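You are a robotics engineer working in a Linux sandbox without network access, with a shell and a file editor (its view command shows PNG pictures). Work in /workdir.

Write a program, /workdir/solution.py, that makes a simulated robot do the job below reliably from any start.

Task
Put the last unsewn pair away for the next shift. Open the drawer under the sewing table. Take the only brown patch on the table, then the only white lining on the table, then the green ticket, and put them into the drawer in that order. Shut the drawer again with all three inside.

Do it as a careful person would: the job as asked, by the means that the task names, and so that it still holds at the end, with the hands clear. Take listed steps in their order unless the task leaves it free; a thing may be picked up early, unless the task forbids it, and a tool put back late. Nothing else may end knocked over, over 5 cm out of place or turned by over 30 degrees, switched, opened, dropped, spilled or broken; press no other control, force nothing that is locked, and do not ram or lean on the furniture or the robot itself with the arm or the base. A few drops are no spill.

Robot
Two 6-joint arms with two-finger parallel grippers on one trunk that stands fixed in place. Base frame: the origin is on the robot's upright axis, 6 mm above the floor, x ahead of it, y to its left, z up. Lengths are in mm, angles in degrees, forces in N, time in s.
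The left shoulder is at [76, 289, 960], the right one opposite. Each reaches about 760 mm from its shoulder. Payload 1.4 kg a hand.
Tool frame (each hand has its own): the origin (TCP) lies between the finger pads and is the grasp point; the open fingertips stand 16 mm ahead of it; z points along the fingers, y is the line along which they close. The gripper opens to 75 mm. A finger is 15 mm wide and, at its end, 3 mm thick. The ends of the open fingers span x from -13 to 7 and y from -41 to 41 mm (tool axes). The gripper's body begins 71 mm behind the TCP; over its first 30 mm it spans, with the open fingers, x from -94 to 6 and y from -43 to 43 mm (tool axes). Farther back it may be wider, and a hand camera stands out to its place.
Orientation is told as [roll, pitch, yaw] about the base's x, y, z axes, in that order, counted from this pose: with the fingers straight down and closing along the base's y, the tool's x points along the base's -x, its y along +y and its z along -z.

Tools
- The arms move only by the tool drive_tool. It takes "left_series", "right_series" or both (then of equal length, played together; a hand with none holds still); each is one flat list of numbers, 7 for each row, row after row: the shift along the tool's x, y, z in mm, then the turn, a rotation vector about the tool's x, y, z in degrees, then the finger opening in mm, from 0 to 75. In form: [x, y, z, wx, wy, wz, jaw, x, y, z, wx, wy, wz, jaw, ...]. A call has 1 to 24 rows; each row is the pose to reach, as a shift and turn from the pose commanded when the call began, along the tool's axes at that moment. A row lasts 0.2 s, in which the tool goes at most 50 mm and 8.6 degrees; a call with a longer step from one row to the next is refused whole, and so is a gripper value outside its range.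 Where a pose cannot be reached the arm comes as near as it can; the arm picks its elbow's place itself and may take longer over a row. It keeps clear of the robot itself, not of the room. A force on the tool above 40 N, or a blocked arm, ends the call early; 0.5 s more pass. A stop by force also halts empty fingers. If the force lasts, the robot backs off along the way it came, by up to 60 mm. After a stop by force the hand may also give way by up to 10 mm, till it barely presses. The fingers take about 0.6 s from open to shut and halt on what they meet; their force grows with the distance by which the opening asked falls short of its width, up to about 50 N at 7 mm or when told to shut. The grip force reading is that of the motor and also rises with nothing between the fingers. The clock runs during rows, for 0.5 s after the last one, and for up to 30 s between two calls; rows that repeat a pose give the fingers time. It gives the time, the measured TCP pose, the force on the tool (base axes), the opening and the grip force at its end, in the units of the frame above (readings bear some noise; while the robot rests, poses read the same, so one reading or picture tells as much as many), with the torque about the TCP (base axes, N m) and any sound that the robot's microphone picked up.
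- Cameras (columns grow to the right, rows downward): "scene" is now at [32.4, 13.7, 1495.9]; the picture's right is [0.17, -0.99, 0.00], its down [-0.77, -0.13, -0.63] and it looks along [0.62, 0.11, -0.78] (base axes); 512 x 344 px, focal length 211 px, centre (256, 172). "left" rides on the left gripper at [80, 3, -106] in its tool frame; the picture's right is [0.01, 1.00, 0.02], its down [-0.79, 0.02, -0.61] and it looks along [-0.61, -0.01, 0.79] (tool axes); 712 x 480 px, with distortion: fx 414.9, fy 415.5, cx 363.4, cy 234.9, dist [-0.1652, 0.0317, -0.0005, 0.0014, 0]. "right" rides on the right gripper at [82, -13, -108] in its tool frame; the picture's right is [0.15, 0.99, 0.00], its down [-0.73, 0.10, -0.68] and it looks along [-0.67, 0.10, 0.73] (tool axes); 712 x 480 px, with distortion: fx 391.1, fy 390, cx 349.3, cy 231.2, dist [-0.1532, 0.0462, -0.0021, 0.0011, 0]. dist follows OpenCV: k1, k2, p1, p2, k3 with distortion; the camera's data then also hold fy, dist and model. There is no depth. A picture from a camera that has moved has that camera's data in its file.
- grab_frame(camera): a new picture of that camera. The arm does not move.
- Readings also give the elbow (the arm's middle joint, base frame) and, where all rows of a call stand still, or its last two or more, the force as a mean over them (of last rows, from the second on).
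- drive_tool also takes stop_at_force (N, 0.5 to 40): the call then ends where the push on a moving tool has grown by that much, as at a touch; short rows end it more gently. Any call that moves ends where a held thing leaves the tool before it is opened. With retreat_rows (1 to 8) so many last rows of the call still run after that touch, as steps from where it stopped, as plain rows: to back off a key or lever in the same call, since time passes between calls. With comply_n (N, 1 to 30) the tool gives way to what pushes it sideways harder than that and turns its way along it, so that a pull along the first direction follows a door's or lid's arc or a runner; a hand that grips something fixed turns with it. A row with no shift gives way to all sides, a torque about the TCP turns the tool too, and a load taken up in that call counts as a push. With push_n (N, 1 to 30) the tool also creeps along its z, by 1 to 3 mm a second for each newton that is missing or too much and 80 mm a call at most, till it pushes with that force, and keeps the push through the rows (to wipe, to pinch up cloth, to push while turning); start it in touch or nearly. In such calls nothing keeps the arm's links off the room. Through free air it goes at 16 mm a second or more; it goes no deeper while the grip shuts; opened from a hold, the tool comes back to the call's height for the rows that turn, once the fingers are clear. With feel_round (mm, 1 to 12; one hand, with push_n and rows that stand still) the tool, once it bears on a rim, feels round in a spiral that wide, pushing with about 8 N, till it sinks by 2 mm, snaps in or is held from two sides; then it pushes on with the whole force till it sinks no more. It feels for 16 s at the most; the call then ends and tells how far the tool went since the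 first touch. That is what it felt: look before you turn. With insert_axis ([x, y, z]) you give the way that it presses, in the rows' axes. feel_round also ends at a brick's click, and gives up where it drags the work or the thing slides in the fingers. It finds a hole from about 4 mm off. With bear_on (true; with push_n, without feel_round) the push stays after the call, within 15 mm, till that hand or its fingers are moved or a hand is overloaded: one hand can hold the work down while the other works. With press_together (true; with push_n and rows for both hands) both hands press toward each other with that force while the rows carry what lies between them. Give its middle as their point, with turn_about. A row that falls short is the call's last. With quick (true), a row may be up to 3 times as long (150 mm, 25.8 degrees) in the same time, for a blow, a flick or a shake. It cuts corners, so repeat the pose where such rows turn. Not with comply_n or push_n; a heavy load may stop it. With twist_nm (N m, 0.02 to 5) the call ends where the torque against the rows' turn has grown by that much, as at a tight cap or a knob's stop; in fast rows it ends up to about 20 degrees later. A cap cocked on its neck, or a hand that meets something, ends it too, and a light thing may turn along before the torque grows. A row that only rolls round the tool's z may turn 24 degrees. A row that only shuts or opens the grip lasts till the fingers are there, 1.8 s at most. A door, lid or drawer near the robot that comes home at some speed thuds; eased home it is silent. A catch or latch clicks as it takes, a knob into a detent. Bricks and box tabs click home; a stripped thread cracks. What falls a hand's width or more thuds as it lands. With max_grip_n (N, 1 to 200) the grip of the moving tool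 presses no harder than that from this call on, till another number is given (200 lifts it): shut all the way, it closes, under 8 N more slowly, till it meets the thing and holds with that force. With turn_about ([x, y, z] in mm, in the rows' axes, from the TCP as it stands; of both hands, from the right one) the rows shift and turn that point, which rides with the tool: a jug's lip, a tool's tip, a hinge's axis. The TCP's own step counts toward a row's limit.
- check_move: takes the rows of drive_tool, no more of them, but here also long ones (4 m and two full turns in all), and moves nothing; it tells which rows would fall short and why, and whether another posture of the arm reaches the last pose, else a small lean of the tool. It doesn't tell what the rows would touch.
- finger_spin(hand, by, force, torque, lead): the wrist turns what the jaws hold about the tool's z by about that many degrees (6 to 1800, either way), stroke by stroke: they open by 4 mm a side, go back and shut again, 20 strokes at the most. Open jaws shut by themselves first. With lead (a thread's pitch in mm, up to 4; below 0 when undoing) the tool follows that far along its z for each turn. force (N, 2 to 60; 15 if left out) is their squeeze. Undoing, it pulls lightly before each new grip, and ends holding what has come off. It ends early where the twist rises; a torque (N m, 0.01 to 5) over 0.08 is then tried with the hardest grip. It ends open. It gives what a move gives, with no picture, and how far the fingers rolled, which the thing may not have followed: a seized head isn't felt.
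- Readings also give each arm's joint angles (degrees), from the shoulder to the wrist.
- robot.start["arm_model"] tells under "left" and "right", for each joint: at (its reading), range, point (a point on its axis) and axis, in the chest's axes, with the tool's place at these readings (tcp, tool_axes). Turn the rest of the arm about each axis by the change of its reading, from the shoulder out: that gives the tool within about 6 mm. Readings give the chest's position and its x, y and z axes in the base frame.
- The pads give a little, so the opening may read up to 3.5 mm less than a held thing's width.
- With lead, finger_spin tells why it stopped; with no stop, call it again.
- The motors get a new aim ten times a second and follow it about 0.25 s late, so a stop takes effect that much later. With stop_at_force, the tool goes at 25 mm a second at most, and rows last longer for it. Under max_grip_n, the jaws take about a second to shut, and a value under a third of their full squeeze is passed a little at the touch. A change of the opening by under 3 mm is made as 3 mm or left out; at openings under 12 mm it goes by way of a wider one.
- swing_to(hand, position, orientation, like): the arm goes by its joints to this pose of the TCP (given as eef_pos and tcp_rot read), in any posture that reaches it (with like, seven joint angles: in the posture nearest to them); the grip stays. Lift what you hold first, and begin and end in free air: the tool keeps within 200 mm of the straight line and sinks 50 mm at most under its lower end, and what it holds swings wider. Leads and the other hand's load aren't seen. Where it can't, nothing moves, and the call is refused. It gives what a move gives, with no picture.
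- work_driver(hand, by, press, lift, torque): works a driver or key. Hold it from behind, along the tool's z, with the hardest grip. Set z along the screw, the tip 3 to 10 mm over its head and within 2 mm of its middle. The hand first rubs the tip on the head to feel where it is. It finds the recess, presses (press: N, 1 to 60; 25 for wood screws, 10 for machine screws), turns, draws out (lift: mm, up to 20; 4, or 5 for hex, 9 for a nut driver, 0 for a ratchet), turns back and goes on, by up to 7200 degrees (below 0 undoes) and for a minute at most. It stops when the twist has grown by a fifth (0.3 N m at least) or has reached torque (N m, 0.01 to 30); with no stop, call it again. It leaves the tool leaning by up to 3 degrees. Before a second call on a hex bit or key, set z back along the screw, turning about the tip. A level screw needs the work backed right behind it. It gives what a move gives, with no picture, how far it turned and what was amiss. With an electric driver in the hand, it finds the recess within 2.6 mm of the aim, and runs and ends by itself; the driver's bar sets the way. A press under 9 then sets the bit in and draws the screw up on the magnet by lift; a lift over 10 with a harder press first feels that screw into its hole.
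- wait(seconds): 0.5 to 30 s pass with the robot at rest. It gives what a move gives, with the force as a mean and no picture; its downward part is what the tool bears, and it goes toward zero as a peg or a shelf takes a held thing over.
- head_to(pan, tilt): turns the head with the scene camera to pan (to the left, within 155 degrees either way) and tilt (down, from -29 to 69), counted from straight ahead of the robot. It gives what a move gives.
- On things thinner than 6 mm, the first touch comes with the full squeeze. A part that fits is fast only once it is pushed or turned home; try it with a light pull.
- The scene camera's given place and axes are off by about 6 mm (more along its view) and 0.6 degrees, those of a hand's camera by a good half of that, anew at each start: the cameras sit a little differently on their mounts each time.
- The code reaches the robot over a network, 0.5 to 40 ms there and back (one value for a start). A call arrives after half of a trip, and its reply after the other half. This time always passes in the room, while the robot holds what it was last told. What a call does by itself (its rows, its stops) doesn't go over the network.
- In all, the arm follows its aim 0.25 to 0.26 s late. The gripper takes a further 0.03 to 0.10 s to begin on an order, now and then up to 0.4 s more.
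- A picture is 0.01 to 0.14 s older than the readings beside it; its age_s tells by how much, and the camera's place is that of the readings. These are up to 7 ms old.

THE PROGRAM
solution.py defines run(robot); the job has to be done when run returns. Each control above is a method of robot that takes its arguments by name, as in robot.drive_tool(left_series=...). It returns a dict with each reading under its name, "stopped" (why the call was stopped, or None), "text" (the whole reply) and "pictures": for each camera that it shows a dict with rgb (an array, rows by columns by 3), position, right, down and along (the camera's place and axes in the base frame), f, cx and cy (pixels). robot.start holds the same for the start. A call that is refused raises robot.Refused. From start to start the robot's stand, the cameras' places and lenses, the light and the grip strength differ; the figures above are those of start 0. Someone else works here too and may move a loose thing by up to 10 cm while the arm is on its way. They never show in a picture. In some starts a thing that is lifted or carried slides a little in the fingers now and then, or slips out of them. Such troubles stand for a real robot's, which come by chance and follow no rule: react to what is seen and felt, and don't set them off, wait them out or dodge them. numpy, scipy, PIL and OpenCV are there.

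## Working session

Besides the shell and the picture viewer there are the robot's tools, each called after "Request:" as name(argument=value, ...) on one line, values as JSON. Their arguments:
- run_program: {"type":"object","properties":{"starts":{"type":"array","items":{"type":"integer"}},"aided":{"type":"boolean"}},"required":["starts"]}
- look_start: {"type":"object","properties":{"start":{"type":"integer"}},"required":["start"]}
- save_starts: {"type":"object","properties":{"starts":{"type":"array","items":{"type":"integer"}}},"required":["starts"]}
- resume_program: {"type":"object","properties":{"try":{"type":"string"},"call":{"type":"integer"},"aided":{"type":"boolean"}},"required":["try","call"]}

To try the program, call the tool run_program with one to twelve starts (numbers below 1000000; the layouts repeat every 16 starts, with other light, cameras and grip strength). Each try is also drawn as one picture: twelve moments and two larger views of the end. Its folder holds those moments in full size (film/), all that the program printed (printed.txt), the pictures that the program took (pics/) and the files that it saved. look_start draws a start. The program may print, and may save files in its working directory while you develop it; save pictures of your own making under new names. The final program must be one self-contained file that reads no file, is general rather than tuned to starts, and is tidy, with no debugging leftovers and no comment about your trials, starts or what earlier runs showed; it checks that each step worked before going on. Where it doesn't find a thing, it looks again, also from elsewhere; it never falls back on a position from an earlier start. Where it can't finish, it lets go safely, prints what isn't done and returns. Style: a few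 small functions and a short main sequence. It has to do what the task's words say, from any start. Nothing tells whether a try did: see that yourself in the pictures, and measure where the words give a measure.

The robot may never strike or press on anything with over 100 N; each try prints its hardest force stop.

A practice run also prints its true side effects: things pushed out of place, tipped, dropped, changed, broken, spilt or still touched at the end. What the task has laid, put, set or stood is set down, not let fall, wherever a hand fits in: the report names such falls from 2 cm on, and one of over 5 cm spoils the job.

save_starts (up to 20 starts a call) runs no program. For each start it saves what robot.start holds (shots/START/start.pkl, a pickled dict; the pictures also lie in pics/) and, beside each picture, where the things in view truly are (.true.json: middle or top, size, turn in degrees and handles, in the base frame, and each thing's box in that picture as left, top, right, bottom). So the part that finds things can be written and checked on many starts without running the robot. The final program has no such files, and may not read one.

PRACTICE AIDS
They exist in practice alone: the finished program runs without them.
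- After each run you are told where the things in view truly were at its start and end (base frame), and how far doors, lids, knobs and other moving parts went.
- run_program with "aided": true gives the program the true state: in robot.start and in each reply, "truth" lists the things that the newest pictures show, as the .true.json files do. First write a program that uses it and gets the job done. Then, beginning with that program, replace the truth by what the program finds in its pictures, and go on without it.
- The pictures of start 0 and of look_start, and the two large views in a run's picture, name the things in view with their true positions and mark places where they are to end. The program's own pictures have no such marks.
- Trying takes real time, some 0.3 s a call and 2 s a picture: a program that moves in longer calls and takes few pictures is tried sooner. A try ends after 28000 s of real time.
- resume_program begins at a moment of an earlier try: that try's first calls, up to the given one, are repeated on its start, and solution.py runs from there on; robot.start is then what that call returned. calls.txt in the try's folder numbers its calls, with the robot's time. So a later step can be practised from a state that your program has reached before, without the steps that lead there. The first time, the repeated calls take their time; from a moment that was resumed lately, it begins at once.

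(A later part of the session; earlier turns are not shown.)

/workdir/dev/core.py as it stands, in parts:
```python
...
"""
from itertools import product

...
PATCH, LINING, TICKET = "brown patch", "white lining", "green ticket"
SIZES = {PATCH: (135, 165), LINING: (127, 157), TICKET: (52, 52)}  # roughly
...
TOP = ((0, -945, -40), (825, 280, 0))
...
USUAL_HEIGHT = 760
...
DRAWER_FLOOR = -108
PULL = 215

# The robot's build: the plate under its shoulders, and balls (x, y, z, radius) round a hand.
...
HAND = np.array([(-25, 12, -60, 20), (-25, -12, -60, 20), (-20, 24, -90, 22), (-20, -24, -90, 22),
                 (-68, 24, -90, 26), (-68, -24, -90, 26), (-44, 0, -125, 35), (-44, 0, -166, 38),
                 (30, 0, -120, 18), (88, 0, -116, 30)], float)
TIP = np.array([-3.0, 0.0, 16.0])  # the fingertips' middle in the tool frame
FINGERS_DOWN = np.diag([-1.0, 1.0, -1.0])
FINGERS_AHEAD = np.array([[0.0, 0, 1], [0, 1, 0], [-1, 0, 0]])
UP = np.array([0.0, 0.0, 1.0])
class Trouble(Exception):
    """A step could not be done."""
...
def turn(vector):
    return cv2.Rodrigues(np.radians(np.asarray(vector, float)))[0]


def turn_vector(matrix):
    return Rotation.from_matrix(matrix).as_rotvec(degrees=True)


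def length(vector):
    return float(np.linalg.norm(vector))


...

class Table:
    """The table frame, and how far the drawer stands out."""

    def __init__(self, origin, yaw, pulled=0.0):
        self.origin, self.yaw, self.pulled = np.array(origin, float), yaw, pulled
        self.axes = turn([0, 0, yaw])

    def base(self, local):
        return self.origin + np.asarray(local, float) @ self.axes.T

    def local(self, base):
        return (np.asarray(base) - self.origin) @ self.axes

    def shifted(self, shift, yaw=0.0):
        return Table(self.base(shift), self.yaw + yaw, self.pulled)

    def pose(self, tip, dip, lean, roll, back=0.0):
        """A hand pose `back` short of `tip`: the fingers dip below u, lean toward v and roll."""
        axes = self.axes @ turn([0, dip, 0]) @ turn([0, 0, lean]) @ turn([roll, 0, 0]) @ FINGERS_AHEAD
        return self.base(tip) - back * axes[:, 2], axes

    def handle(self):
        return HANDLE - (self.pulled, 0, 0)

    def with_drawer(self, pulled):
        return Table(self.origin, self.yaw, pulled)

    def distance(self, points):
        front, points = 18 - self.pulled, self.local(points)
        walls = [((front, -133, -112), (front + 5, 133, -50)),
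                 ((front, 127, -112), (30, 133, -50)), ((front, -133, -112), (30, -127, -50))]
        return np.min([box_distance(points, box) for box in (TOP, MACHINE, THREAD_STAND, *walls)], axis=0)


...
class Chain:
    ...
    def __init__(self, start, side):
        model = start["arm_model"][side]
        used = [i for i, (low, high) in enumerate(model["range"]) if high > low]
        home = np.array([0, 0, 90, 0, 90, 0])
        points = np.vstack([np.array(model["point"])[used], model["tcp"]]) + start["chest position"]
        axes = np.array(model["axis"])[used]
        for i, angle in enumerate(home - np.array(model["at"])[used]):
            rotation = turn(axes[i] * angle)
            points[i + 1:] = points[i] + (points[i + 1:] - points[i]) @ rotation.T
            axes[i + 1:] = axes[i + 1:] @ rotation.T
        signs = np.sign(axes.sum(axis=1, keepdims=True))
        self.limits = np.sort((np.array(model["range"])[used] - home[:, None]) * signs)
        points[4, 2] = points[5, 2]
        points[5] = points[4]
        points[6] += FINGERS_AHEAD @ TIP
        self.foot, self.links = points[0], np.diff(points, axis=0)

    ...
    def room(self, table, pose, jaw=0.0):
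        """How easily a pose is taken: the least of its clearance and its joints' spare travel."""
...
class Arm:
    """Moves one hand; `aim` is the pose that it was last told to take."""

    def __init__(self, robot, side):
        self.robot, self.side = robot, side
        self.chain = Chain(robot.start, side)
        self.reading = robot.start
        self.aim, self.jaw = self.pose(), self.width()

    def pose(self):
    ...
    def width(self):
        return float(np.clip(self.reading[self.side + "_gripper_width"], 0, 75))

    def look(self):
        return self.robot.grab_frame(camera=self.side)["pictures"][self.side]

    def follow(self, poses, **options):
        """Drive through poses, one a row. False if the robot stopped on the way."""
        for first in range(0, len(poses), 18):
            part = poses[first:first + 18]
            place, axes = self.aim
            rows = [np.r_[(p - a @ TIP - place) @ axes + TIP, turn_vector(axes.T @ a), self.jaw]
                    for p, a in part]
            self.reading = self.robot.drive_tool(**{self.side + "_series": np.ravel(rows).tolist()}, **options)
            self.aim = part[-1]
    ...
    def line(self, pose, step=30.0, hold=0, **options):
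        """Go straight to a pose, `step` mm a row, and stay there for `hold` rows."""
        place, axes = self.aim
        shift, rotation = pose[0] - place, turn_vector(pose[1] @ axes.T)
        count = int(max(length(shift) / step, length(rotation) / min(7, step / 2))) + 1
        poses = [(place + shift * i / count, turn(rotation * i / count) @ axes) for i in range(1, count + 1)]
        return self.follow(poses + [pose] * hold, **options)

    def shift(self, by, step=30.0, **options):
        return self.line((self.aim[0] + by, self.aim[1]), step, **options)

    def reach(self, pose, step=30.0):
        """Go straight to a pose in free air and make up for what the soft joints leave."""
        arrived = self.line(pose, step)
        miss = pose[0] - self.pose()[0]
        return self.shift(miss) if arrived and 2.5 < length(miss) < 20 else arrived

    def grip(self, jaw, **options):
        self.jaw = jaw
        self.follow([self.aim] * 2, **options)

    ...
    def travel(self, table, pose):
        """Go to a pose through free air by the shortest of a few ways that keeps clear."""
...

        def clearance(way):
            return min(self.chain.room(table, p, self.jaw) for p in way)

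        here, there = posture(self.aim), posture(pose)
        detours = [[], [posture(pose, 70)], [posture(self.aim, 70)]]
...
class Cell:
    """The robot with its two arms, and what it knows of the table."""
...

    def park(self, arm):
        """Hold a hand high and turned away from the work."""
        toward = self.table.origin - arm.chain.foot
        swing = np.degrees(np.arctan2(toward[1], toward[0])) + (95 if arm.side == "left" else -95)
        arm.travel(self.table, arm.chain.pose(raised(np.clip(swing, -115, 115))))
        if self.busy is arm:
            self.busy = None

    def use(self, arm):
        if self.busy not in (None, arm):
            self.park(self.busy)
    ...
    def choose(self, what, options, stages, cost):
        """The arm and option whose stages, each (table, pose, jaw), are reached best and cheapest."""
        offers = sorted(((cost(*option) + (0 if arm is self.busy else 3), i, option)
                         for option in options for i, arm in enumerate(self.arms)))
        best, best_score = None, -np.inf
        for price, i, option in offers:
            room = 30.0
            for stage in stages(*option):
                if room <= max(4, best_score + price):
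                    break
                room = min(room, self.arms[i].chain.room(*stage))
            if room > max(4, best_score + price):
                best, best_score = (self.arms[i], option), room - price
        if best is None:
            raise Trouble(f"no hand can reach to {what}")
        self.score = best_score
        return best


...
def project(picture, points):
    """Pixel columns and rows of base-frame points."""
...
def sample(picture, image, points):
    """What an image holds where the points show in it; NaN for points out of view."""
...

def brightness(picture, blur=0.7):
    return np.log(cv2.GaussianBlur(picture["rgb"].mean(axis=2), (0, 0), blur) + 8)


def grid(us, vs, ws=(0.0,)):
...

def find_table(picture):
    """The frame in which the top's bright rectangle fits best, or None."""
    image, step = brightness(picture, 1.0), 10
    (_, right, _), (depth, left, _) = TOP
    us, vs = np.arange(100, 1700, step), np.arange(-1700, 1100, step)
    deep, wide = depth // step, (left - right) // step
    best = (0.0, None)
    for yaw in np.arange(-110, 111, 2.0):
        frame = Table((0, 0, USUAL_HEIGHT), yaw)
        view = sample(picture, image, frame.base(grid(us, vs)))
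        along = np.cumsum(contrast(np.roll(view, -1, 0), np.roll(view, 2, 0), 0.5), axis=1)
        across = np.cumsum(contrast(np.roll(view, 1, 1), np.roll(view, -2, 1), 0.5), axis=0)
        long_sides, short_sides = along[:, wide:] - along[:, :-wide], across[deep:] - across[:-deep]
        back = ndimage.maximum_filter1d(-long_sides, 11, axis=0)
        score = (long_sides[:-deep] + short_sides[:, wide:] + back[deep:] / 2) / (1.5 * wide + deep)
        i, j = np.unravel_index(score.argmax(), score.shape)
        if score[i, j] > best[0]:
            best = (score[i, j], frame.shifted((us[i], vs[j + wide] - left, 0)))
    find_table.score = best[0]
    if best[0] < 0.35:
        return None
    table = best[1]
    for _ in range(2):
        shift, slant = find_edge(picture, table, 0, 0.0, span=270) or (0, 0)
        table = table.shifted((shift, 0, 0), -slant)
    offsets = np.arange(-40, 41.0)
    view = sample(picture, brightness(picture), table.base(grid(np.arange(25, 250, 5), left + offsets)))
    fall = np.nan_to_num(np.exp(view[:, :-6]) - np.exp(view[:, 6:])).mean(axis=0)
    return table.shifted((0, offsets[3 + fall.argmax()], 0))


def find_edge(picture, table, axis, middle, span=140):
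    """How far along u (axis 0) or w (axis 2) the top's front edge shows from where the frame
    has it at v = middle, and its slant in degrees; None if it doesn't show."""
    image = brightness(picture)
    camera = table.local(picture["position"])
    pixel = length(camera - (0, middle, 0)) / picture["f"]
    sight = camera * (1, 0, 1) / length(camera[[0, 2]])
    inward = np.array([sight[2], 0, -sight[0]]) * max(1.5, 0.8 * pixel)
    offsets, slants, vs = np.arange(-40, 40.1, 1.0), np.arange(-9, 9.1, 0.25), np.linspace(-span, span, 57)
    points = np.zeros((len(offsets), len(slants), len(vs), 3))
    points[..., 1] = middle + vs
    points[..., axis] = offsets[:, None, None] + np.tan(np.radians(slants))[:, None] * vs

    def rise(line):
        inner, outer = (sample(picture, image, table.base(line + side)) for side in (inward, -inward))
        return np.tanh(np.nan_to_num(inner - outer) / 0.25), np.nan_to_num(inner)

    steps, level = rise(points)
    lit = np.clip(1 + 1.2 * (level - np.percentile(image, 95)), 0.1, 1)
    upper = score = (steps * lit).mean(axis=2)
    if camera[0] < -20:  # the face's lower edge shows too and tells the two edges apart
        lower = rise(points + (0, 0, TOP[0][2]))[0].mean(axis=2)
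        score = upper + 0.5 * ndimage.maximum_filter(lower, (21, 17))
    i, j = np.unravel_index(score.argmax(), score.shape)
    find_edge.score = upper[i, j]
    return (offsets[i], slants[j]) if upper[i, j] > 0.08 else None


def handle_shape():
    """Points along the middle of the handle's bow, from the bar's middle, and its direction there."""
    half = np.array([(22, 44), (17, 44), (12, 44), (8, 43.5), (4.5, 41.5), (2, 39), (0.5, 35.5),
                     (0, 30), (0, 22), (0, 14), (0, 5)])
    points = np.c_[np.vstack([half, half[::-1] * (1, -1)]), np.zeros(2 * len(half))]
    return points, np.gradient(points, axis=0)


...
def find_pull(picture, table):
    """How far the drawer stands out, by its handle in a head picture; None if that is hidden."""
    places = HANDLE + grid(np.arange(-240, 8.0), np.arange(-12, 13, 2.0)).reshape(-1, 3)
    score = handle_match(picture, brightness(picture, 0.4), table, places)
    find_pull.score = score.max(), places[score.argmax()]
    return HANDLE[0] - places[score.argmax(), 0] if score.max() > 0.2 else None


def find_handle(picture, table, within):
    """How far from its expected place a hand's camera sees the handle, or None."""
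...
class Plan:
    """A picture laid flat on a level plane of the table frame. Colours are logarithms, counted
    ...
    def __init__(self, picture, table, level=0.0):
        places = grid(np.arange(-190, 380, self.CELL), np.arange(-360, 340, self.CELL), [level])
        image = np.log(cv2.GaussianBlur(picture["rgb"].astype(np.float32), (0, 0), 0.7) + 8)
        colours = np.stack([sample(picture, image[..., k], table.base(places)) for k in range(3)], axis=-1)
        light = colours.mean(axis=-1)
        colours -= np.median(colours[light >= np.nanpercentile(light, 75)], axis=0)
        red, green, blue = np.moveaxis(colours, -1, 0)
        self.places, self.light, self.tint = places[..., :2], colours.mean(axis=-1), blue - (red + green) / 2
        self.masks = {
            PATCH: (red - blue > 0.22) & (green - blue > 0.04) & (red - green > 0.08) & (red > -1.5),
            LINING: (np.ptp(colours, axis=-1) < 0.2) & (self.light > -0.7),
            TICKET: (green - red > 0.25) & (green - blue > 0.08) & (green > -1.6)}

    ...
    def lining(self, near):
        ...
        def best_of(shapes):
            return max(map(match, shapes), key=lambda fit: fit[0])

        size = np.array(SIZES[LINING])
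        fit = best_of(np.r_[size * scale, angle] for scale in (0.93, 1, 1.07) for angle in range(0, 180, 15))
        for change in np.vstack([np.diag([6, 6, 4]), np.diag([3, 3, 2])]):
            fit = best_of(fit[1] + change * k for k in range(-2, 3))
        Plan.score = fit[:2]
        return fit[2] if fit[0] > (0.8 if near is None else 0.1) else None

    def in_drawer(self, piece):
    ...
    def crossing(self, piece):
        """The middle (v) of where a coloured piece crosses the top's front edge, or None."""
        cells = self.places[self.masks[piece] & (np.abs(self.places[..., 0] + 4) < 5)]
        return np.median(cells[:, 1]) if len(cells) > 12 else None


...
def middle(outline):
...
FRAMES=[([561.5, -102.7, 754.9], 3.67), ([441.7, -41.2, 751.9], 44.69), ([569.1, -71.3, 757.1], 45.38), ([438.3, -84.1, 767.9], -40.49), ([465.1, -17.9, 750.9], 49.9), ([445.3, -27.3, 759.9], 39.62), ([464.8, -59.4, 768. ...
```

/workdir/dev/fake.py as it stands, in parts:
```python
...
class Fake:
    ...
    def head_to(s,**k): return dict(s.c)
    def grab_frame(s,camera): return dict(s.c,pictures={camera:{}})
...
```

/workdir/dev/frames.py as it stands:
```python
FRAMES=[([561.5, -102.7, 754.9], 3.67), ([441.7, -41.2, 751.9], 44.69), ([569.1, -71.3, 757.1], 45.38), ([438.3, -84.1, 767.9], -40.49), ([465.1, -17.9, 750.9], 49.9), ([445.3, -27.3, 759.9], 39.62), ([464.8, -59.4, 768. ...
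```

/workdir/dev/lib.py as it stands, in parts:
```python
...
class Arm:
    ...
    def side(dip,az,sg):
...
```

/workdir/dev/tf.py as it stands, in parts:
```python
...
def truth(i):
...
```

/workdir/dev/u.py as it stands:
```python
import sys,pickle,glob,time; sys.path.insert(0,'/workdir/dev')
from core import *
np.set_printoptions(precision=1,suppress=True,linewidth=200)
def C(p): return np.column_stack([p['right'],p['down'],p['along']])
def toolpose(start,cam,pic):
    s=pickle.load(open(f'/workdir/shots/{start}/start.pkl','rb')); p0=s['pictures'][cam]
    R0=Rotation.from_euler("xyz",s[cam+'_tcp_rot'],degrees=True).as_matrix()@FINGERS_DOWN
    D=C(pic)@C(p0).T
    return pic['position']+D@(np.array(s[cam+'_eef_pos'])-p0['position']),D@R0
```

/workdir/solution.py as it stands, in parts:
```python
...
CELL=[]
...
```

```bash
cd /workdir && python - <<'E'
s=open('src/10_head.py').read()
a=s.index('class Table:'); b=s.index('    def pose(self, tip')
s=s[:a]+'''class Table:
    """The table frame, and how far the drawer stands out."""

    def __init__(self, origin, axes, pulled=0.0):
        self.origin, self.axes, self.pulled = np.array(origin, float), axes, pulled

    def base(self, local):
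        return self.origin + np.asarray(local, float) @ self.axes.T

    def local(self, base):
        return (np.asarray(base) - self.origin) @ self.axes

    def shifted(self, shift, rotation=(0, 0, 0)):
        return Table(self.base(shift), self.axes @ turn(rotation), self.pulled)

'''+s[b:]
s=s.replace('''TIP = np.array''','''FINGER = np.array([(x, y, 19) for x in (-12, 7) for y in (-2, 6)]
                  + [(x, y, z) for x in (-50, -5) for y in (-2, 36) for z in (-50, -75)], float)
TIP = np.array''')
open('src/10_head.py','w').write(s)

s=open('src/20_arm.py').read()
s=s.replace('''    def look(self):
        return self.robot.grab_frame(camera=self.side)["pictures"][self.side]
''','''    def look(self):
        """A picture from the hand's camera, with a mask of what the gripper hides in it."""
        picture = dict(self.robot.grab_frame(camera=self.side)["pictures"][self.side])
        place, axes = self.pose()
        finger = FINGER + (0, self.width() / 2, 0)
        hidden = np.zeros(picture["rgb"].shape[:2], np.uint8)
        for part in (finger, finger * (1, -1, 1)):
            corners = np.column_stack(project(picture, place + (part - TIP) @ axes.T))
            cv2.fillConvexPoly(hidden, cv2.convexHull(np.int32(corners)), 1)
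        return dict(picture, hidden=hidden > 0)
''')
s=s.replace('''    def grip(self, jaw''','''    def touch(self, direction, most):
        """Creep on in a direction till the hand is held up. False if it meets nothing."""
        gone = [self.pose()[0] @ direction]
        while 6 * len(gone) < most + 18:
            if not self.shift(6 * direction):
                return True
            gone.append(self.pose()[0] @ direction)
            if len(gone) > 2 and gone[-1] - gone[-3] < 3.5:
                return True
        return False

    def relax(self):
        """Stop pressing on what the hand touches."""
        self.line(self.pose(), 12)

    def grip(self, jaw''')
s=s.replace('''        def clearance(way):
            return min(self.chain.room(table, p, self.jaw) for p in way)
''','''        def clearance(way):
            tips = np.array([place + axes[:, 1] * self.jaw * side for place, axes in way for side in (-0.5, 0.5)])
            return min(table.distance(tips).min() - 8, *(self.chain.room(table, p, self.jaw) for p in way))
''')
s=s.replace('''    def park(self, arm):''','''    def look(self):
        """A picture from the head, with the hands out of the way."""
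        self.use(None)
        return self.robot.grab_frame(camera="scene")["pictures"]["scene"]

    def park(self, arm):''')
s=s.replace('''        if self.busy is arm:
            self.busy = None
''','')
open('src/20_arm.py','w').write(s)

s=open('src/30_vision.py').read()
s=s.replace('''def brightness(picture, blur=0.7):
    return np.log(cv2.GaussianBlur(picture["rgb"].mean(axis=2), (0, 0), blur) + 8)
''','''def colours(picture, blur=0.7):
    """The logarithms of a picture's colours; NaN where the gripper hides the view."""
    image = np.log(cv2.GaussianBlur(picture["rgb"].astype(np.float32), (0, 0), blur) + 8)
    image[picture.get("hidden", False)] = np.nan
    return image


def brightness(picture, blur=0.7):
    return colours(picture, blur).mean(axis=2)
''')
s=s.replace('def find_table(picture):\n    """The frame in which the top\'s bright rectangle fits best, or None."""','def find_table(picture, enough):\n    """The frame in which the top\'s bright rectangle fits best; None if not `enough` of its rim shows."""')
s=s.replace("Table((0, 0, USUAL_HEIGHT), yaw)","Table((0, 0, USUAL_HEIGHT), turn([0, 0, yaw]))")
s=s.replace("if best[0] < 0.35:","if best[0] < enough:")
s=s.replace('''        shift, slant = find_edge(picture, table, 0, 0.0, span=270) or (0, 0)
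        table = table.shifted((shift, 0, 0), -slant)
''','''        table = find_edge(picture, table, 0, 0.0) or table
''')
a=s.index('def find_edge'); b=s.index('def handle_shape')
s=s[:a]+'''def find_edge(picture, table, axis, v, covered=0.0):
    """The table frame, moved along u (axis 0) or w (axis 2) and turned onto the top's front edge
    as it shows on both sides of v, where a stretch of it may be `covered`; or None."""
    image = brightness(picture)
    camera = table.local(picture["position"])
    offsets, slants, vs = np.arange(-40, 40.1, 1.0), np.arange(-10, 10.1, 0.25), np.arange(-270, 271, 6.0)
    vs = vs[np.abs(vs) >= covered / 2]
    points = np.zeros((len(offsets), len(slants), len(vs), 3))
    points[..., 1] = v + vs
    points[..., axis] = offsets[:, None, None] + np.tan(np.radians(slants))[:, None] * vs
    pixel = np.linalg.norm(grid([0], v + vs) - camera, axis=1, keepdims=True) / picture["f"]
    inward = np.array([camera[2], 0, -camera[0]]) / length(camera[::2]) * np.maximum(1.5, pixel)

    def rise(line):
        inner, outer = (sample(picture, image, table.base(line + side)) for side in (inward, -inward))
        return np.tanh(np.nan_to_num(inner - outer) / 0.25), np.nan_to_num(inner)

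    steps, level = rise(points)
    lit = np.clip(1 + 1.2 * (level - np.nanpercentile(image, 95)), 0.1, 1)
    upper = score = (steps * lit).mean(axis=2)
    if camera[0] < -20:  # the face's lower edge shows too and tells the two edges apart
        lower = rise(points + (0, 0, TOP[0][2]))[0].mean(axis=2)
        score = upper + 0.5 * ndimage.maximum_filter(lower, (21, 17))
    i, j = np.unravel_index(score.argmax(), score.shape)
    find_edge.score = upper[i, j], offsets[i], slants[j]
    if upper[i, j] < 0.08:
        return None
    across = np.eye(3)[axis]
    return table.shifted(across * offsets[i] + (0, v, 0), np.cross((0, slants[j], 0), across)).shifted((0, -v, 0))


'''+s[b:]
s=s.replace("score.max() > 0.2 else","score.max() > 0.3 else")
s=s.replace("(22, 44), (17, 44), (12, 44), (8, 43.5)","(22, 44.5), (17, 44.5), (12, 44.5), (8, 43.5)")
open('src/30_vision.py','w').write(s)

s=open('src/35_pieces.py').read()
a=s.index('        image = np.log'); b=s.index('        self.masks')
s=s[:a]+'''        rgb = np.array([sample(picture, image, table.base(places)) for image in cv2.split(colours(picture))])
        light = np.nan_to_num(rgb.mean(axis=0))
        rgb -= np.median(rgb[:, light >= light.max() - 0.3], axis=1)[:, None, None]
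        red, green, blue = rgb
        self.places, self.light, self.tint = places[..., :2], rgb.mean(axis=0), blue - (red + green) / 2
'''+s[b:]
s=s.replace("np.ptp(colours, axis=-1)","np.ptp(rgb, axis=0)")
s=s.replace("light >= light.max() - 0.3","light >= np.percentile(light, 97) - 0.25")
s=s.replace("(0.8 if near","(1.1 if near").replace("np.abs(self.places[..., 0] + 4) < 5","np.abs(self.places[..., 0] + 8) < 7")
open('src/35_pieces.py','w').write(s)
E
cat > src/40_steps.py <<'E'
# ---------------------------------------------------------------- the drawer

def survey(cell):
    """Find the table and its drawer, with both hands out of the way."""
    for pan in (15, 45, -20, 80, -55):
        cell.robot.head_to(pan=pan, tilt=50)
        rough = find_table(cell.look(), 0.35)
        if rough is None:
            continue
        cell.table = rough
        for arm in cell.arms:
            cell.park(arm)
        x, y, _ = rough.base((100, 0, 0))
        cell.robot.head_to(pan=float(np.degrees(np.arctan2(y, x))), tilt=50)
        picture = cell.look()
        table = find_table(picture, 0.7)
        pulled = table and find_pull(picture, table)
        if pulled is not None:
            cell.table = table.with_drawer(pulled)
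            return
    raise Trouble("the table and its drawer were not found")


def watch_drawer(cell):
    """A picture from the head; the drawer's place is taken from it."""
    picture = cell.look()
    pulled = find_pull(picture, cell.table)
    if pulled is not None:
        cell.table.pulled = pulled
    return picture


def plan_drawer(cell, goals):
    table = cell.table

    def stages(goal, first, last, lean, roll):
        end = table.with_drawer(goal)
        yield end, table.pose(end.handle(), last, lean, roll, 35), 30
        yield table, table.pose(table.handle(), first, lean, roll, 65), 34
        for pulled, dip in np.linspace((table.pulled, first), (goal, last), 4):
            drawer = table.with_drawer(pulled)
            yield drawer.shifted((12, 0, 0)), table.pose(drawer.handle(), dip, lean, roll, -14), 24

    def cost(goal, first, last, lean, roll):
        steep = sum(0.3 * abs(dip - 42) if pulled < 80 else 0.1 * abs(dip - 55)
                    for pulled, dip in ((table.pulled, first), (goal, last)))
        return steep + 0.15 * abs(lean) + 0.4 * abs(goals[0] - goal)

    dips = (35, 42, 50, 60, 70, 80)
    return cell.choose("the drawer's handle", product(goals, dips, dips, range(-30, 31, 15), (90, -90)), stages, cost)


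def grip_handle(cell, arm, stance):
    """Close the fingers on the handle's bar. Gives the table as this hand finds it, or None."""
    table, arm.jaw = cell.table, 34
    arm.travel(table, table.pose(table.handle(), *stance, 65))
    offset = find_handle(arm.look(), table, 40)
    if offset is None:
        return None
    table = table.shifted(offset)
    arm.reach(table.pose(table.handle(), *stance, 28))
    offset = find_handle(arm.look(), table, 12)
    table = table if offset is None else table.shifted(offset)
    arm.reach(table.pose(table.handle(), *stance, -14), 12)
    arm.grip(0)
    return table


def move_drawer(cell, goals):
    """Take the drawer by its handle to one of the goals; a goal of 0 eases it home."""
    arm, (goal, first, last, lean, roll) = plan_drawer(cell, goals)
    cell.use(arm)
    table = grip_handle(cell, arm, (first, lean, roll))
    if table is None:
        return False
    arrived = False
    if 6 < arm.width() < 14:
        inward = table.axes[:, 0]
        end = table.pose(table.with_drawer(max(goal, 12)).handle(), last, lean, roll, -14)
        moving = arm.line(end, 12)
        for _ in range(6):
            left = (end[0] - arm.pose()[0]) @ inward
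            if not moving or abs(left) < 5:
                break
            moving = arm.shift(inward * np.clip(left, -25, 25), 8)
        arrived = abs(left) < 25 and (goal > 0 or arm.touch(inward, 40)) and arm.width() > 6
        cell.table.pulled = goal + left
        arm.relax()
    arm.grip(30)
    arm.shift(-50 * arm.aim[1][:, 2], 15)
    return arrived


def open_drawer(cell):
    for _ in range(4):
        move_drawer(cell, (PULL, PULL - 15, PULL - 30))
        watch_drawer(cell)
        if cell.table.pulled > OPEN_ENOUGH:
            return
    raise Trouble("the drawer did not open")


def shut_drawer(cell):
    for _ in range(4):
        home = move_drawer(cell, (0,))
        watch_drawer(cell)
        if home and cell.table.pulled < 7:
            return
    raise Trouble("the drawer did not shut")


# ---------------------------------------------------------------- the pieces

def plan_slide(cell, places):
    """An arm and a stance for shut fingertips at these places, with a good view of the front edge."""
    table = cell.table

    def stages(*stance):
        return ((table, table.pose(place, *stance), 0) for place in places)

    def cost(dip, lean, roll):
        axes = table.axes.T @ table.pose((0, 0, 0), dip, lean, roll)[1]
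        askew = np.degrees(np.arctan2(abs(axes[0, 1]), abs(axes[1, 1])))
        camera_height = axes[2] @ (HAND[-1, :3] - TIP)
        return 0.2 * np.hypot(dip - 75, lean) + 0.15 * abs(askew - 35) + 0.3 * max(0, 85 - camera_height) + (roll < 0)

    stances = product(range(35, 106, 10), range(-45, 46, 15), (-65, -50, -35, -15, 15, 35, 50, 65))
    return cell.choose("the piece", stances, stages, cost)


def plan_take(cell, piece, spots, wanted):
    """An arm, a spot (v) on the edge and the stances to take a piece there and lay it down."""
    table = cell.table
    ends = (-70,) if piece == TICKET else (-115, -100, -85)

    def stages(v, dip, lean, roll, end, steep):
        down = np.array([end, -15, DRAWER_FLOOR + 22])
        yield table, table.pose((-55, v, 0), dip, lean, roll), 56
        yield table, table.pose((5, v, 0), dip, lean, roll), 56
        yield table, table.pose(down - (25, 0, -5), steep + 10, lean, roll), 36
        yield table, table.pose(down - (25, 0, -100), steep + 10, lean, roll), 36
        yield table, table.pose(down, steep, lean, roll), 36
        yield table, table.pose((-55, v, 30), dip, lean, roll), 56
        yield table, table.pose((-55, -15, 0), dip + 10, lean, roll), 0

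    def cost(v, dip, lean, roll, end, steep):
        return 0.1 * abs(v - wanted) + 0.5 * dip + 0.2 * abs(lean) + 0.15 * (end - ends[0]) + 0.1 * steep

    options = product(spots, (12, 18, 24, 30), range(-30, 31, 15), (-90, 90), ends, (50, 60, 70))
    return cell.choose("the table's edge", options, stages, cost)


def locate(cell, piece, picture):
    """The middle of a piece on the top: in a head picture, else as the hands see it from nearby."""
    outline = Plan(picture, cell.table).outline(piece)
    for height, v, arm in product((130, 60), (150, 0, -150), cell.arms):
        if outline is not None:
            break
        views = [cell.table.pose((110, v, height), dip, lean, 0) for dip in (80, 65, 50) for lean in (0, -25, 25)]
        views = [view for view in views if arm.chain.room(cell.table, view) > 25]
        if views:
            cell.use(arm)
            arm.jaw = 0
            arm.travel(cell.table, views[0])
            outline = Plan(arm.look(), cell.table).outline(piece)
    if outline is None:
        raise Trouble(f"the {piece} was not found")
    return middle(outline)


def press_on(cell, piece, place, spot):
    """Set shut fingertips on a piece's middle, following it if it is moved. Gives the arm, or None."""
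    for _ in range(4):
        ends = (place, (SIZES[piece][0] / 2 - 15, spot))
        arm, stance = plan_slide(cell, [(*end, height) for end in ends for height in (0, 65)])
        cell.use(arm)
        table, arm.jaw = cell.table.shifted(UP * arm.level), 0
        arm.travel(table, table.pose((*place, 65), *stance))
        outline = Plan(arm.look(), table).outline(piece)
        if outline is None and piece != LINING:
            return None
        expected, place = place, place if outline is None else middle(outline)
        if length(place - expected) < 30:
            break
    above = table.pose((place[0] + 5, place[1], 32), *stance)
    arm.line(above, 12)
    arm.shift((above[0] - arm.pose()[0]) * (1, 1, 0) - 4 * UP)
    if not arm.touch(-UP, 75):
        arm.shift(UP * 100)
        return None
    arm.level = cell.table.local(arm.pose()[0])[2]
    return arm


def see_overhang(arm, table, piece):
    """The frame of the edge as a hand over the top sees it, and the fingertips and the piece in it."""
    picture = arm.look()
    v = table.local(arm.pose()[0])[1]
    table = find_edge(picture, table, 0, v, 0.8 * SIZES[piece][1]) or table
    tips = table.local(arm.pose()[0])[:2]
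    return table, tips, Plan(picture, table).outline(piece, tips)


def slide_to_edge(cell, piece, place, harder):
    """Slide a piece till it juts out over the drawer. Gives its middle there (v), or None."""
    spot = plan_take(cell, piece, range(-85, 101, 15), place[1])[1][0]
    arm = press_on(cell, piece, place, spot)
    if arm is None:
        return None
    table = cell.table.shifted(UP * arm.level)
    arm.shift(UP * (-14 - harder - table.local(arm.aim[0])[2]))
    for _ in range(24):
        table, tips, outline = see_overhang(arm, table, piece)
        if outline is None or cv2.pointPolygonTest(np.float32(outline), tuple(tips), True) < 4:
            break
        aside = spot - tips[1] if abs(spot - tips[1]) > 12 else 0
        overhang = min(OVERHANG, np.ptp(outline[:, 0]) / 2 - 14) - (8 if aside else 0)
        outward = min(outline[:, 0].min() + overhang, tips[0] - 10)
        if not aside and -5 < outward < 2.5:
            break
        most = max(20, tips[0] - 110)
        step = (np.clip(-outward, -most, most), np.clip(aside, -45, 45) if outward < 12 else 0, 0)
        if not arm.shift(cell.table.axes @ step, 8):
            break
    arm.relax()
    arm.shift(cell.table.axes @ (3, 0, 40), 10)
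    _, _, outline = see_overhang(arm, table, piece)
    return middle(outline)[1] if outline is not None and 10 < -outline[:, 0].min() < 34 else None


def take(arm, table, piece, v, stance):
    """Grip the part that juts out by its faces. Gives the table as this hand finds it, or None."""
    arm.jaw = 56
    arm.travel(table, table.pose((-55, v, 30), *stance))
    picture = arm.look()
    seen = find_edge(picture, table, 2, v, 0.8 * SIZES[piece][1])
    if seen and piece != LINING:
        v = Plan(picture, seen).crossing(piece)
    if seen is None or v is None:
        return None
    table = table.shifted(UP * table.local(seen.base((0, v, 0)))[2])
    arm.reach(table.pose((-55, v, 0), *stance))
    arm.reach(table.pose((-22, v, 0), *stance), 12)
    if arm.touch(table.axes[:, 0], 60):  # the lower fingertip meets the top's front face
        camera = table.local(picture["position"])
        face = table.local(arm.pose()[0])[0] - arm.jaw / 2 * np.sin(np.radians(stance[0]))
        table = table.shifted((face, 0, face * camera[2] / camera[0]))
        arm.line(table.pose((-3, v, 5), *stance), 8)
        arm.grip(0)
        if arm.holds():
            return table
        arm.grip(56)
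    arm.line(table.pose((-55, v, 0), *stance), 12)
    return None


def lay(arm, table, v, stance, end, steep):
    """Draw the held piece off the top and down onto the drawer's floor, and let go of it there."""
    dip, lean, roll = stance
    down = np.array([end, v, DRAWER_FLOOR + 22])
    way = [table.pose((-25, table.local(arm.aim[0])[1], 10), *stance),
           table.pose((-55, v, 2), dip + 10, lean, roll), table.pose(down, steep, lean, roll)]
    for pose in way:
        if not arm.line(pose, 10) and not (arm.holds() and arm.line(pose, 10)):
            break
    else:
        arm.reach(way[-1])
        arm.grip(36)
        arm.line(table.pose(down - (25, 0, -5), steep + 10, lean, roll), 6)
    arm.shift(UP * (20 - table.local(arm.aim[0])[2]), 15)


def put_away(cell, piece):
    """Bring a piece from the top into the drawer, until the head camera sees it lie there."""
    for attempt in range(8):
        picture = watch_drawer(cell)
        if Plan(picture, cell.table, DRAWER_FLOOR + 8).in_drawer(piece):
            return
        if cell.table.pulled < OPEN_ENOUGH:
            open_drawer(cell)
            continue
        v = slide_to_edge(cell, piece, locate(cell, piece, picture), min(3 * attempt, 9))
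        if v is None:
            continue
        arm, (_, *stance, end, steep) = plan_take(cell, piece, [v], v)
        cell.use(arm)
        table = take(arm, cell.table.shifted(UP * arm.level), piece, v, stance)
        if table:
            off_middle = table.local(arm.aim[0])[1] - v
            lay(arm, table, np.clip(-20, off_middle - 20, off_middle + 20), stance, end, steep)
    raise Trouble(f"the {piece} could not be brought into the drawer")


def let_go(cell):
    """Open the working hand and take it away from the work."""
    arm = cell.busy
    if arm:
        arm.relax()
        arm.grip(30)
        arm.shift(-50 * arm.aim[1][:, 2], 15)
        cell.use(None)


def run(robot):
    cell = Cell(robot)
    steps = [("find the table", survey), ("open the drawer", open_drawer),
             *((f"put the {piece} in", partial(put_away, piece=piece)) for piece in (PATCH, LINING, TICKET)),
             ("shut the drawer", shut_drawer)]
    for done, (_, step) in enumerate(steps):
        try:
            step(cell)
        except (Trouble, robot.Refused) as reason:
            print(f"Stopped: {reason}. Not done: {', '.join(name for name, _ in steps[done:])}.")
            with suppress(Trouble, robot.Refused):
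                let_go(cell)
            return
    print("The patch, the lining and the ticket lie in the shut drawer.")
E
python - <<'E'
s=open('src/10_head.py').read()
s=s.replace("from itertools import product","from contextlib import suppress\nfrom functools import partial\nfrom itertools import product")
s=s.replace("PULL = 215\n","PULL, OPEN_ENOUGH = 215, 165\nOVERHANG = 20  # enough to grip, too little for cloth to droop or card to tip\n")
open('src/10_head.py','w').write(s)
s=open('src/20_arm.py').read()
s=s.replace('''    """Moves one hand; `aim` is the pose that it was last told to take."""''','''    """Moves one hand. `aim` is the pose that it was last told to take, `level` the height (w)
    that it read when it last touched the top."""''')
s=s.replace("self.aim, self.jaw = self.pose(), self.width()","self.aim, self.jaw, self.level = self.pose(), self.width(), 0.0")
s=s.replace('''    def look(self):
        """A picture from the hand''','''    def holds(self):
        """Whether the shut fingers have a sheet between them."""
        return 0.5 < self.width() < 6

    def look(self):
        """A picture from the hand''')
open('src/20_arm.py','w').write(s)
E
cat > dev/log.py <<'E'


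# ======== dev overlay
import pickle, sys, time
np.set_printoptions(precision=1,suppress=True,linewidth=200)
LOG=open('log.txt','w',buffering=1)
def log(*a): print(*a,file=LOG)
SPY=[]; CELL=[]; EXTRA=True
class Spy:
    def __init__(s,r):
        s._r=r; s.start=r.start; s.Refused=r.Refused; s.truth={}; s.n=0; s._T=None; s._note(r.start); s.last=r.start; s.piece=None
        s._frame()
    def _frame(s):
        d=s.truth.get('table drawer')
        if d and s._T is None:
            h=np.array(d['handles'][0])-np.array(d['axis'])*(d['now']+14.5)+(0,0,82)
            k=min(FRAMES,key=lambda f:length(np.array(f[0])-h))
            s._T=Table(k[0],turn([0,0,k[1]])); s._T.origin[2]=h[2] if abs(h[2]-k[0][2])>1.5 else k[0][2]
    @property
    def T(s): return s._T or (CELL and CELL[0].table) or Table((0,0,0),np.eye(3))
    def _note(s,rep):
        for t in rep.get('truth') or []: s.truth[t['name']]=t
    def __getattr__(s,name):
        f=getattr(s._r,name)
        def g(**k):
            try: rep=f(**k)
            except s.Refused as e: log('REFUSED',name,e); raise
            s.n+=1; s._note(rep); s._frame()
            fr=sys._getframe(1); st=[]
            while fr and fr.f_code.co_name not in('run','_run'):
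                st.append(fr.f_code.co_name)
                if fr.f_code.co_name=='put_away': s.piece=fr.f_locals['piece']
                fr=fr.f_back
            st=[x for x in st if x not in('follow','<lambda>','<genexpr>','look','line','w','g','put_away')]
            tag='/'.join(st[:3][::-1])
            if name=='drive_tool':
                s.last=rep
                h='left' if 'left_series' in k else 'right'
                R=Rotation.from_euler("xyz",rep[h+'_tcp_rot'],degrees=True).as_matrix()@FINGERS_DOWN
                e=Rotation.from_matrix(s.T.axes.T@R@FINGERS_AHEAD.T).as_euler('YZX',degrees=True)
                ex=[l for l in rep['text'].split('\n') if l and not l.startswith(('left_','right_','clock','chest','head')) and 'allow a turn' not in l]
                p=rep[h+'_eef_pos']+R@TIP; aim=sys._getframe(1).f_locals['part'][-1][0]
                log(f"{s.n} {rep['clock']} {tag} {h[0]}",s.T.local(p),'aim',np.round((aim-p)@s.T.axes).astype(int),np.round(e).astype(int),'F',np.round(np.array(rep[h+'_force'])@s.T.axes).astype(int),'w',rep[h+'_gripper_width'],round(rep[h+'_finger_force']),*(['!!']+ex if ex else []))
                if EXTRA and s._T and ('lay' in st or st[:2]==['grip','take']): s.grab_frame(camera=h)
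            elif name=='grab_frame':
                log(s.n,tag,'PIC',k['camera'])
                c=CELL[0]
                pickle.dump(dict(pictures=rep['pictures'],alltruth=s.truth,T=(s.T.origin,s.T.axes),tag=tag,piece=s.piece,last={k:v for k,v in s.last.items() if k.startswith(('left','right'))},table=(c.table.origin,c.table.axes,c.table.pulled) if c.table else None,stack=st),open(f"f{s.n:03d}_{k['camera']}.pkl",'wb'))
                s.tell([t['name'] for t in rep.get('truth') or []],k['camera']=='scene')
            return rep
        return g
    def tell(s,names,every):
        for m in names:
            t=s.truth[m]
            if m=='table drawer' and every: log('    TRUE drawer',t['now'])
            if 'own_corners' in t and s.piece and (s.piece.split()[-1] in m or every and 'strip' not in m): log('    TRUE',m,s.T.local(t['centre']),'top %.0f'%(t['top_z']-s.T.origin[2]),t['lies_open'],*[np.round(s.T.local(c)).astype(int) for c in t['own_corners']])
def wrap(owner,name,say):
    f=getattr(owner,name) if owner else globals()[name]
    def w(*a,**k):
        r=f(*a,**k); log('      >',name,*say(r,*a)); return r
    if owner: setattr(owner,name,w)
    else: globals()[name]=w
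def tdiff(t): return (SPY[0].T.local(t.origin),turn_vector(SPY[0].T.axes.T@t.axes)) if t else (None,)
def keep(kind,*a): pickle.dump(a,open(f'a{SPY[0].n:03d}_{kind}.pkl','wb')); return ''
wrap(None,'find_table',lambda r,*a:('%.2f'%find_table.score,*tdiff(r)))
wrap(None,'find_edge',lambda r,p,t,ax,v,*a:(keep('edge',vars(t),ax,v,*a),'%.2f %.0f %.1f'%find_edge.score,r and SPY[0].T.local(r.base((0,v,0)))))
wrap(None,'find_pull',lambda r,*a:(r,'%.2f'%find_pull.score[0],find_pull.score[1]))
wrap(None,'find_handle',lambda r,p,t,w:(keep('handle',vars(t),w),'%.2f'%find_handle.score[0],find_handle.score[1]))
wrap(Plan,'outline',lambda r,s,p,*a:(p,*((r.min(0),r.max(0),'mid',middle(r)) if r is not None else ('NONE',)),*(('%.2f'%Plan.score[0],Plan.score[1]) if p==LINING else ())))
wrap(Plan,'crossing',lambda r,*a:(r,))
wrap(Plan,'in_drawer',lambda r,s,p:(p,r))
wrap(Cell,'choose',lambda r,s,what,*a:(what,r[0].side,np.array(r[1]),'room %.0f'%s.score))
_init=Cell.__init__
def _i(s,r): _init(s,r); CELL.append(s)
Cell.__init__=_i
_run=run
def run(robot):
    SPY.append(Spy(robot)); _run(SPY[0])
E
sed -i 's/        self.score = best_score/        self.score = best_score + cost(*best[1]) + (0 if best[0] is self.busy else 3)/' src/20_arm.py
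cat > dev/mk.sh <<'E'
cd /workdir; cat src/*.py dev/frames.py > dev/core.py; cat dev/core.py dev/log.py > solution.py
E
sh dev/mk.sh
cat > dev/plan.py <<'E'
# offline check of the planner on all layouts
from u import *
class R:
    def __init__(s,i): s.start=pickle.load(open(f'shots/{i}/start.pkl','rb'))
for i in map(int,sys.argv[1:]) if sys.argv[1:] else range(16):
    c=Cell(R(i)); c.table=Table(FRAMES[i][0],turn([0,0,FRAMES[i][1]]),10); t=time.time(); out=[]
    def say(n,r): out.append(f"{n} {r[0].side[0]}{list(map(int,r[1]))}<{c.score:.0f}>"); c.busy=r[0]; return r
    try:
        r=say('open',plan_drawer(c,(215,200,185))); c.table.pulled=r[1][0]
        for p,pl in((PATCH,(70,-120)),(LINING,(76,170)),(TICKET,(129,31))):
            c.busy=None; spot=plan_take(c,p,range(-85,101,15),pl[1])[1][0]
            say('\n     '+p[6:],plan_slide(c,[(*e,h) for e in(pl,(SIZES[p][0]/2-15,spot)) for h in(0,65)]))
            say('take',plan_take(c,p,[spot],spot))
        c.busy=None; say('shut',plan_drawer(c,(0,)))
    except Trouble as e: out.append('TROUBLE '+str(e))
    print(i,round(FRAMES[i][1]),'%.0fs'%(time.time()-t),*out)
E
python dev/plan.py
```

```text
Traceback (most recent call last):
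  File "/workdir/dev/plan.py", line 9, in <module>
    r=say('open',plan_drawer(c,(215,200,185))); c.table.pulled=r[1][0]
                 ~~~~~~~~~~~^^^^^^^^^^^^^^^^^
  File "/workdir/dev/core.py", line 607, in plan_drawer
    return cell.choose("the drawer's handle", product(goals, dips, dips, range(-30, 31, 15), (90, -90)), stages, cost)
           ~~~~~~~~~~~^^^^^^^^^^^^^^^^^^^^^^^^^^^^^^^^^^^^^^^^^^^^^^^^^^^^^^^^^^^^^^^^^^^^^^^^^^^^^^^^^^^^^^^^^^^^^^^^
  File "/workdir/dev/core.py", line 318, in choose
    for stage in stages(*option):
                 ~~~~~~^^^^^^^^^
  File "/workdir/dev/core.py", line 594, in stages
    end = table.with_drawer(goal)
  File "/workdir/dev/core.py", line 90, in with_drawer
    return Table(self.origin, self.yaw, pulled)
                              ^^^^^^^^
AttributeError: 'Table' object has no attribute 'yaw'
```

```bash
cd /workdir && sed -i 's/Table(self.origin, self.yaw, pulled)/Table(self.origin, self.axes, pulled)/' src/10_head.py && sh dev/mk.sh && python dev/plan.py
```

```text
0 4 3s open r[215, 42, 70, 0, -90]<30> 
     patch r[65, 0, 50]<30> take r[-85, 18, -15, -90, -85, 70]<30> 
     lining l[65, -15, -50]<30> take r[95, 18, 0, 90, -85, 70]<30> 
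     ticket r[45, 15, 50]<30> take r[35, 18, 0, -90, -70, 60]<30> shut r[0, 70, 42, 0, -90]<30>
1 45 5s open r[215, 42, 35, 30, 90]<30> 
     patch r[65, 0, 35]<30> take r[-85, 24, 0, 90, -85, 70]<29> 
     lining r[75, 0, 35]<30> take r[5, 30, 0, 90, -85, 70]<30> 
     ticket l[75, -15, 35]<30> take r[5, 30, 0, 90, -70, 60]<30> shut r[0, 80, 42, 15, 90]<20>
2 45 3s open r[215, 42, 50, 0, 90]<30> 
     patch r[45, -15, -50]<30> take r[-70, 18, 0, 90, -85, 70]<30> 
     lining l[75, -15, -35]<30> take r[65, 18, 0, 90, -85, 70]<30> 
     ticket l[75, -30, -35]<30> take r[35, 18, 0, 90, -70, 60]<30> shut r[0, 50, 42, 0, 90]<30>
3 -40 4s open l[215, 42, 80, -30, 90]<28> 
     patch r[75, 0, 35]<30> take r[-10, 18, 0, -90, -85, 70]<30> 
     lining l[55, 15, 50]<30> take l[80, 24, 0, -90, -85, 70]<30> 
     ticket r[75, 0, 35]<30> take r[5, 18, 0, -90, -70, 60]<30> shut l[0, 80, 42, -30, 90]<28>
4 50 4s open r[215, 42, 35, 15, 90]<30> 
     patch r[65, -15, -35]<30> take r[-70, 18, 0, 90, -85, 70]<30> 
     lining l[75, 0, 35]<30> take r[65, 30, 0, 90, -85, 70]<29> 
     ticket l[75, -15, 35]<30> take r[20, 24, 0, 90, -70, 60]<30> shut r[0, 70, 42, 15, 90]<29>
5 40 5s open r[200, 42, 80, 15, -90]<28> 
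     patch r[65, 0, 35]<30> take r[-85, 24, 0, 90, -85, 70]<25> 
     lining r[65, 0, 35]<30> take l[5, 18, -15, 90, -85, 70]<26> 
     ticket l[75, -15, 35]<30> take l[20, 24, -15, 90, -70, 70]<30> shut r[0, 80, 42, 15, -90]<25>
6 45 4s open r[215, 42, 60, 30, 90]<26> 
     patch r[65, 0, -35]<30> take r[-70, 18, 0, 90, -85, 70]<30> 
     lining r[75, 0, 35]<28> take r[5, 24, 0, 90, -85, 70]<30> 
     ticket l[75, -15, 35]<30> take r[5, 24, 0, 90, -70, 60]<30> shut r[0, 60, 35, 30, 90]<25>
7 46 3s open r[215, 42, 50, 0, 90]<30> 
     patch r[45, -15, -50]<30> take r[-70, 18, 0, 90, -85, 70]<30> 
     lining r[65, 0, -35]<30> take r[95, 18, 0, 90, -85, 70]<30> 
     ticket l[55, -30, -35]<30> take r[35, 12, 0, 90, -70, 60]<30> shut r[0, 50, 42, 0, 90]<30>
8 -1 11s open l[185, 42, 80, 0, 90]<19> 
     patch r[75, 0, 35]<30> take l[-85, 30, 0, 90, -85, 70]<14> 
     lining l[75, 0, -35]<30> take r[95, 18, -15, -90, -85, 70]<11> 
     ticket r[65, 15, 50]<30> take r[35, 24, -15, -90, -70, 70]<20> shut r[0, 80, 42, 0, -90]<19>
9 47 5s open r[215, 42, 35, 30, 90]<30> 
     patch r[65, 0, 35]<30> take r[-85, 24, 0, 90, -85, 70]<29> 
     lining r[75, 0, 35]<30> take r[-10, 30, 0, 90, -85, 70]<30> 
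     ticket r[65, 0, 35]<30> take r[-10, 30, 0, 90, -70, 60]<30> shut r[0, 70, 42, 30, 90]<17>
10 -2 3s open r[215, 42, 80, 15, -90]<29> 
     patch r[65, 0, 35]<30> take r[-85, 12, -15, -90, -85, 70]<30> 
     lining l[65, 0, -35]<30> take l[80, 12, 0, 90, -85, 70]<30> 
     ticket r[45, 15, 50]<30> take r[35, 12, 0, -90, -70, 60]<30> shut r[0, 80, 42, 15, -90]<29>
11 44 5s open r[215, 42, 35, 30, 90]<28> 
     patch r[75, 0, -35]<30> take r[-85, 24, 0, 90, -85, 70]<29> 
     lining r[75, 0, 35]<30> take r[-55, 24, 0, 90, -85, 70]<30> 
     ticket r[65, 0, 35]<30> take r[-55, 24, 0, 90, -70, 60]<30> shut r[0, 70, 42, 30, 90]<13>
12 88 5s open l[215, 42, 70, 0, 90]<30> 
     patch l[75, 0, 35]<30> take l[-85, 24, -15, 90, -85, 70]<30> 
     lining l[75, 15, 15]<30> take l[50, 18, -15, 90, -85, 70]<30> 
     ticket l[75, 0, 35]<30> take l[35, 18, -15, 90, -70, 70]<30> shut l[0, 70, 42, 0, 90]<30>
13 -42 3s open l[215, 42, 70, -15, -90]<29> 
     patch r[75, 0, 35]<30> take r[-70, 12, 15, -90, -100, 70]<26> 
     lining l[55, 15, 50]<30> take l[95, 18, -15, 90, -85, 70]<29> 
     ticket r[75, 15, 35]<30> take l[35, 24, 0, -90, -70, 60]<30> shut l[0, 70, 42, -15, -90]<29>
14 2 9s open r[185, 50, 80, 0, -90]<24> 
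     patch r[75, 0, 35]<30> take l[-70, 24, -15, 90, -115, 70]<8> 
     lining r[65, 15, 35]<30> take r[95, 18, -15, -90, -85, 70]<11> 
     ticket r[65, 0, 35]<30> take r[50, 24, -15, -90, -70, 70]<18> shut r[0, 80, 42, 0, -90]<24>
15 -2 5s open r[215, 42, 80, -15, -90]<20> 
     patch r[75, 0, 35]<30> take r[-55, 30, -15, -90, -85, 70]<30> 
     lining r[65, 15, 35]<30> take r[95, 30, 0, -90, -85, 70]<29> 
     ticket r[65, 0, 50]<30> take r[35, 24, -15, -90, -70, 60]<30> shut r[0, 80, 42, -15, -90]<15>
```

```bash
cd /workdir && python - <<'E'
s=open('src/40_steps.py').read()
s=s.replace('''    table = cell.table
    ends = (-70,)''','''    table = cell.table.with_drawer(cell.table.pulled + 20)  # the hand may come near the drawer's front
    ends = (-70,)''')
s=s.replace("table.pose(down - (25, 0, -100), steep + 10, lean, roll), 36","table.pose((end + 15, -15, 10), steep + 10, lean, roll), 36")
s=s.replace("    arm.shift(UP * (20 - table.local(arm.aim[0])[2]), 15)","    arm.line((table.base((end + 15, v, 10)), arm.aim[1]), 15)")
open('src/40_steps.py','w').write(s)
E
sh dev/mk.sh && python dev/plan.py 0 7 8 14
```

```text
0 4 3s open r[215, 42, 70, 0, -90]<30> 
     patch r[65, 0, 50]<30> take r[-85, 24, 0, -90, -115, 70]<28> 
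     lining l[65, -15, -50]<30> take r[95, 18, 0, 90, -115, 70]<28> 
     ticket r[45, 15, 50]<30> take r[35, 18, 0, -90, -70, 50]<30> shut r[0, 70, 42, 0, -90]<30>
7 46 2s open r[215, 42, 50, 0, 90]<30> 
     patch r[45, -15, -50]<30> take r[-70, 12, -15, 90, -115, 70]<30> 
     lining r[65, 0, -35]<30> take r[95, 18, 0, 90, -115, 70]<29> 
     ticket l[55, -30, -35]<30> take r[35, 12, 0, 90, -70, 50]<30> shut r[0, 50, 42, 0, 90]<30>
8 -1 9s open l[185, 42, 80, 0, 90]<19> 
     patch r[75, 0, 35]<30> take r[-85, 30, -15, -90, -85, 70]<22> 
     lining l[75, 0, -35]<30> take r[95, 24, -15, -90, -85, 70]<21> 
     ticket r[65, 15, 50]<30> take r[35, 30, -15, -90, -70, 70]<30> shut r[0, 80, 42, 0, -90]<19>
14 2 9s open r[185, 50, 80, 0, -90]<24> 
     patch r[75, 0, 35]<30> take r[-70, 30, -15, -90, -100, 70]<14> 
     lining r[65, 15, 35]<30> take r[95, 24, -15, -90, -85, 70]<21> 
     ticket r[65, 0, 35]<30> take r[35, 30, -15, -90, -70, 70]<29> shut r[0, 80, 42, 0, -90]<24>
```

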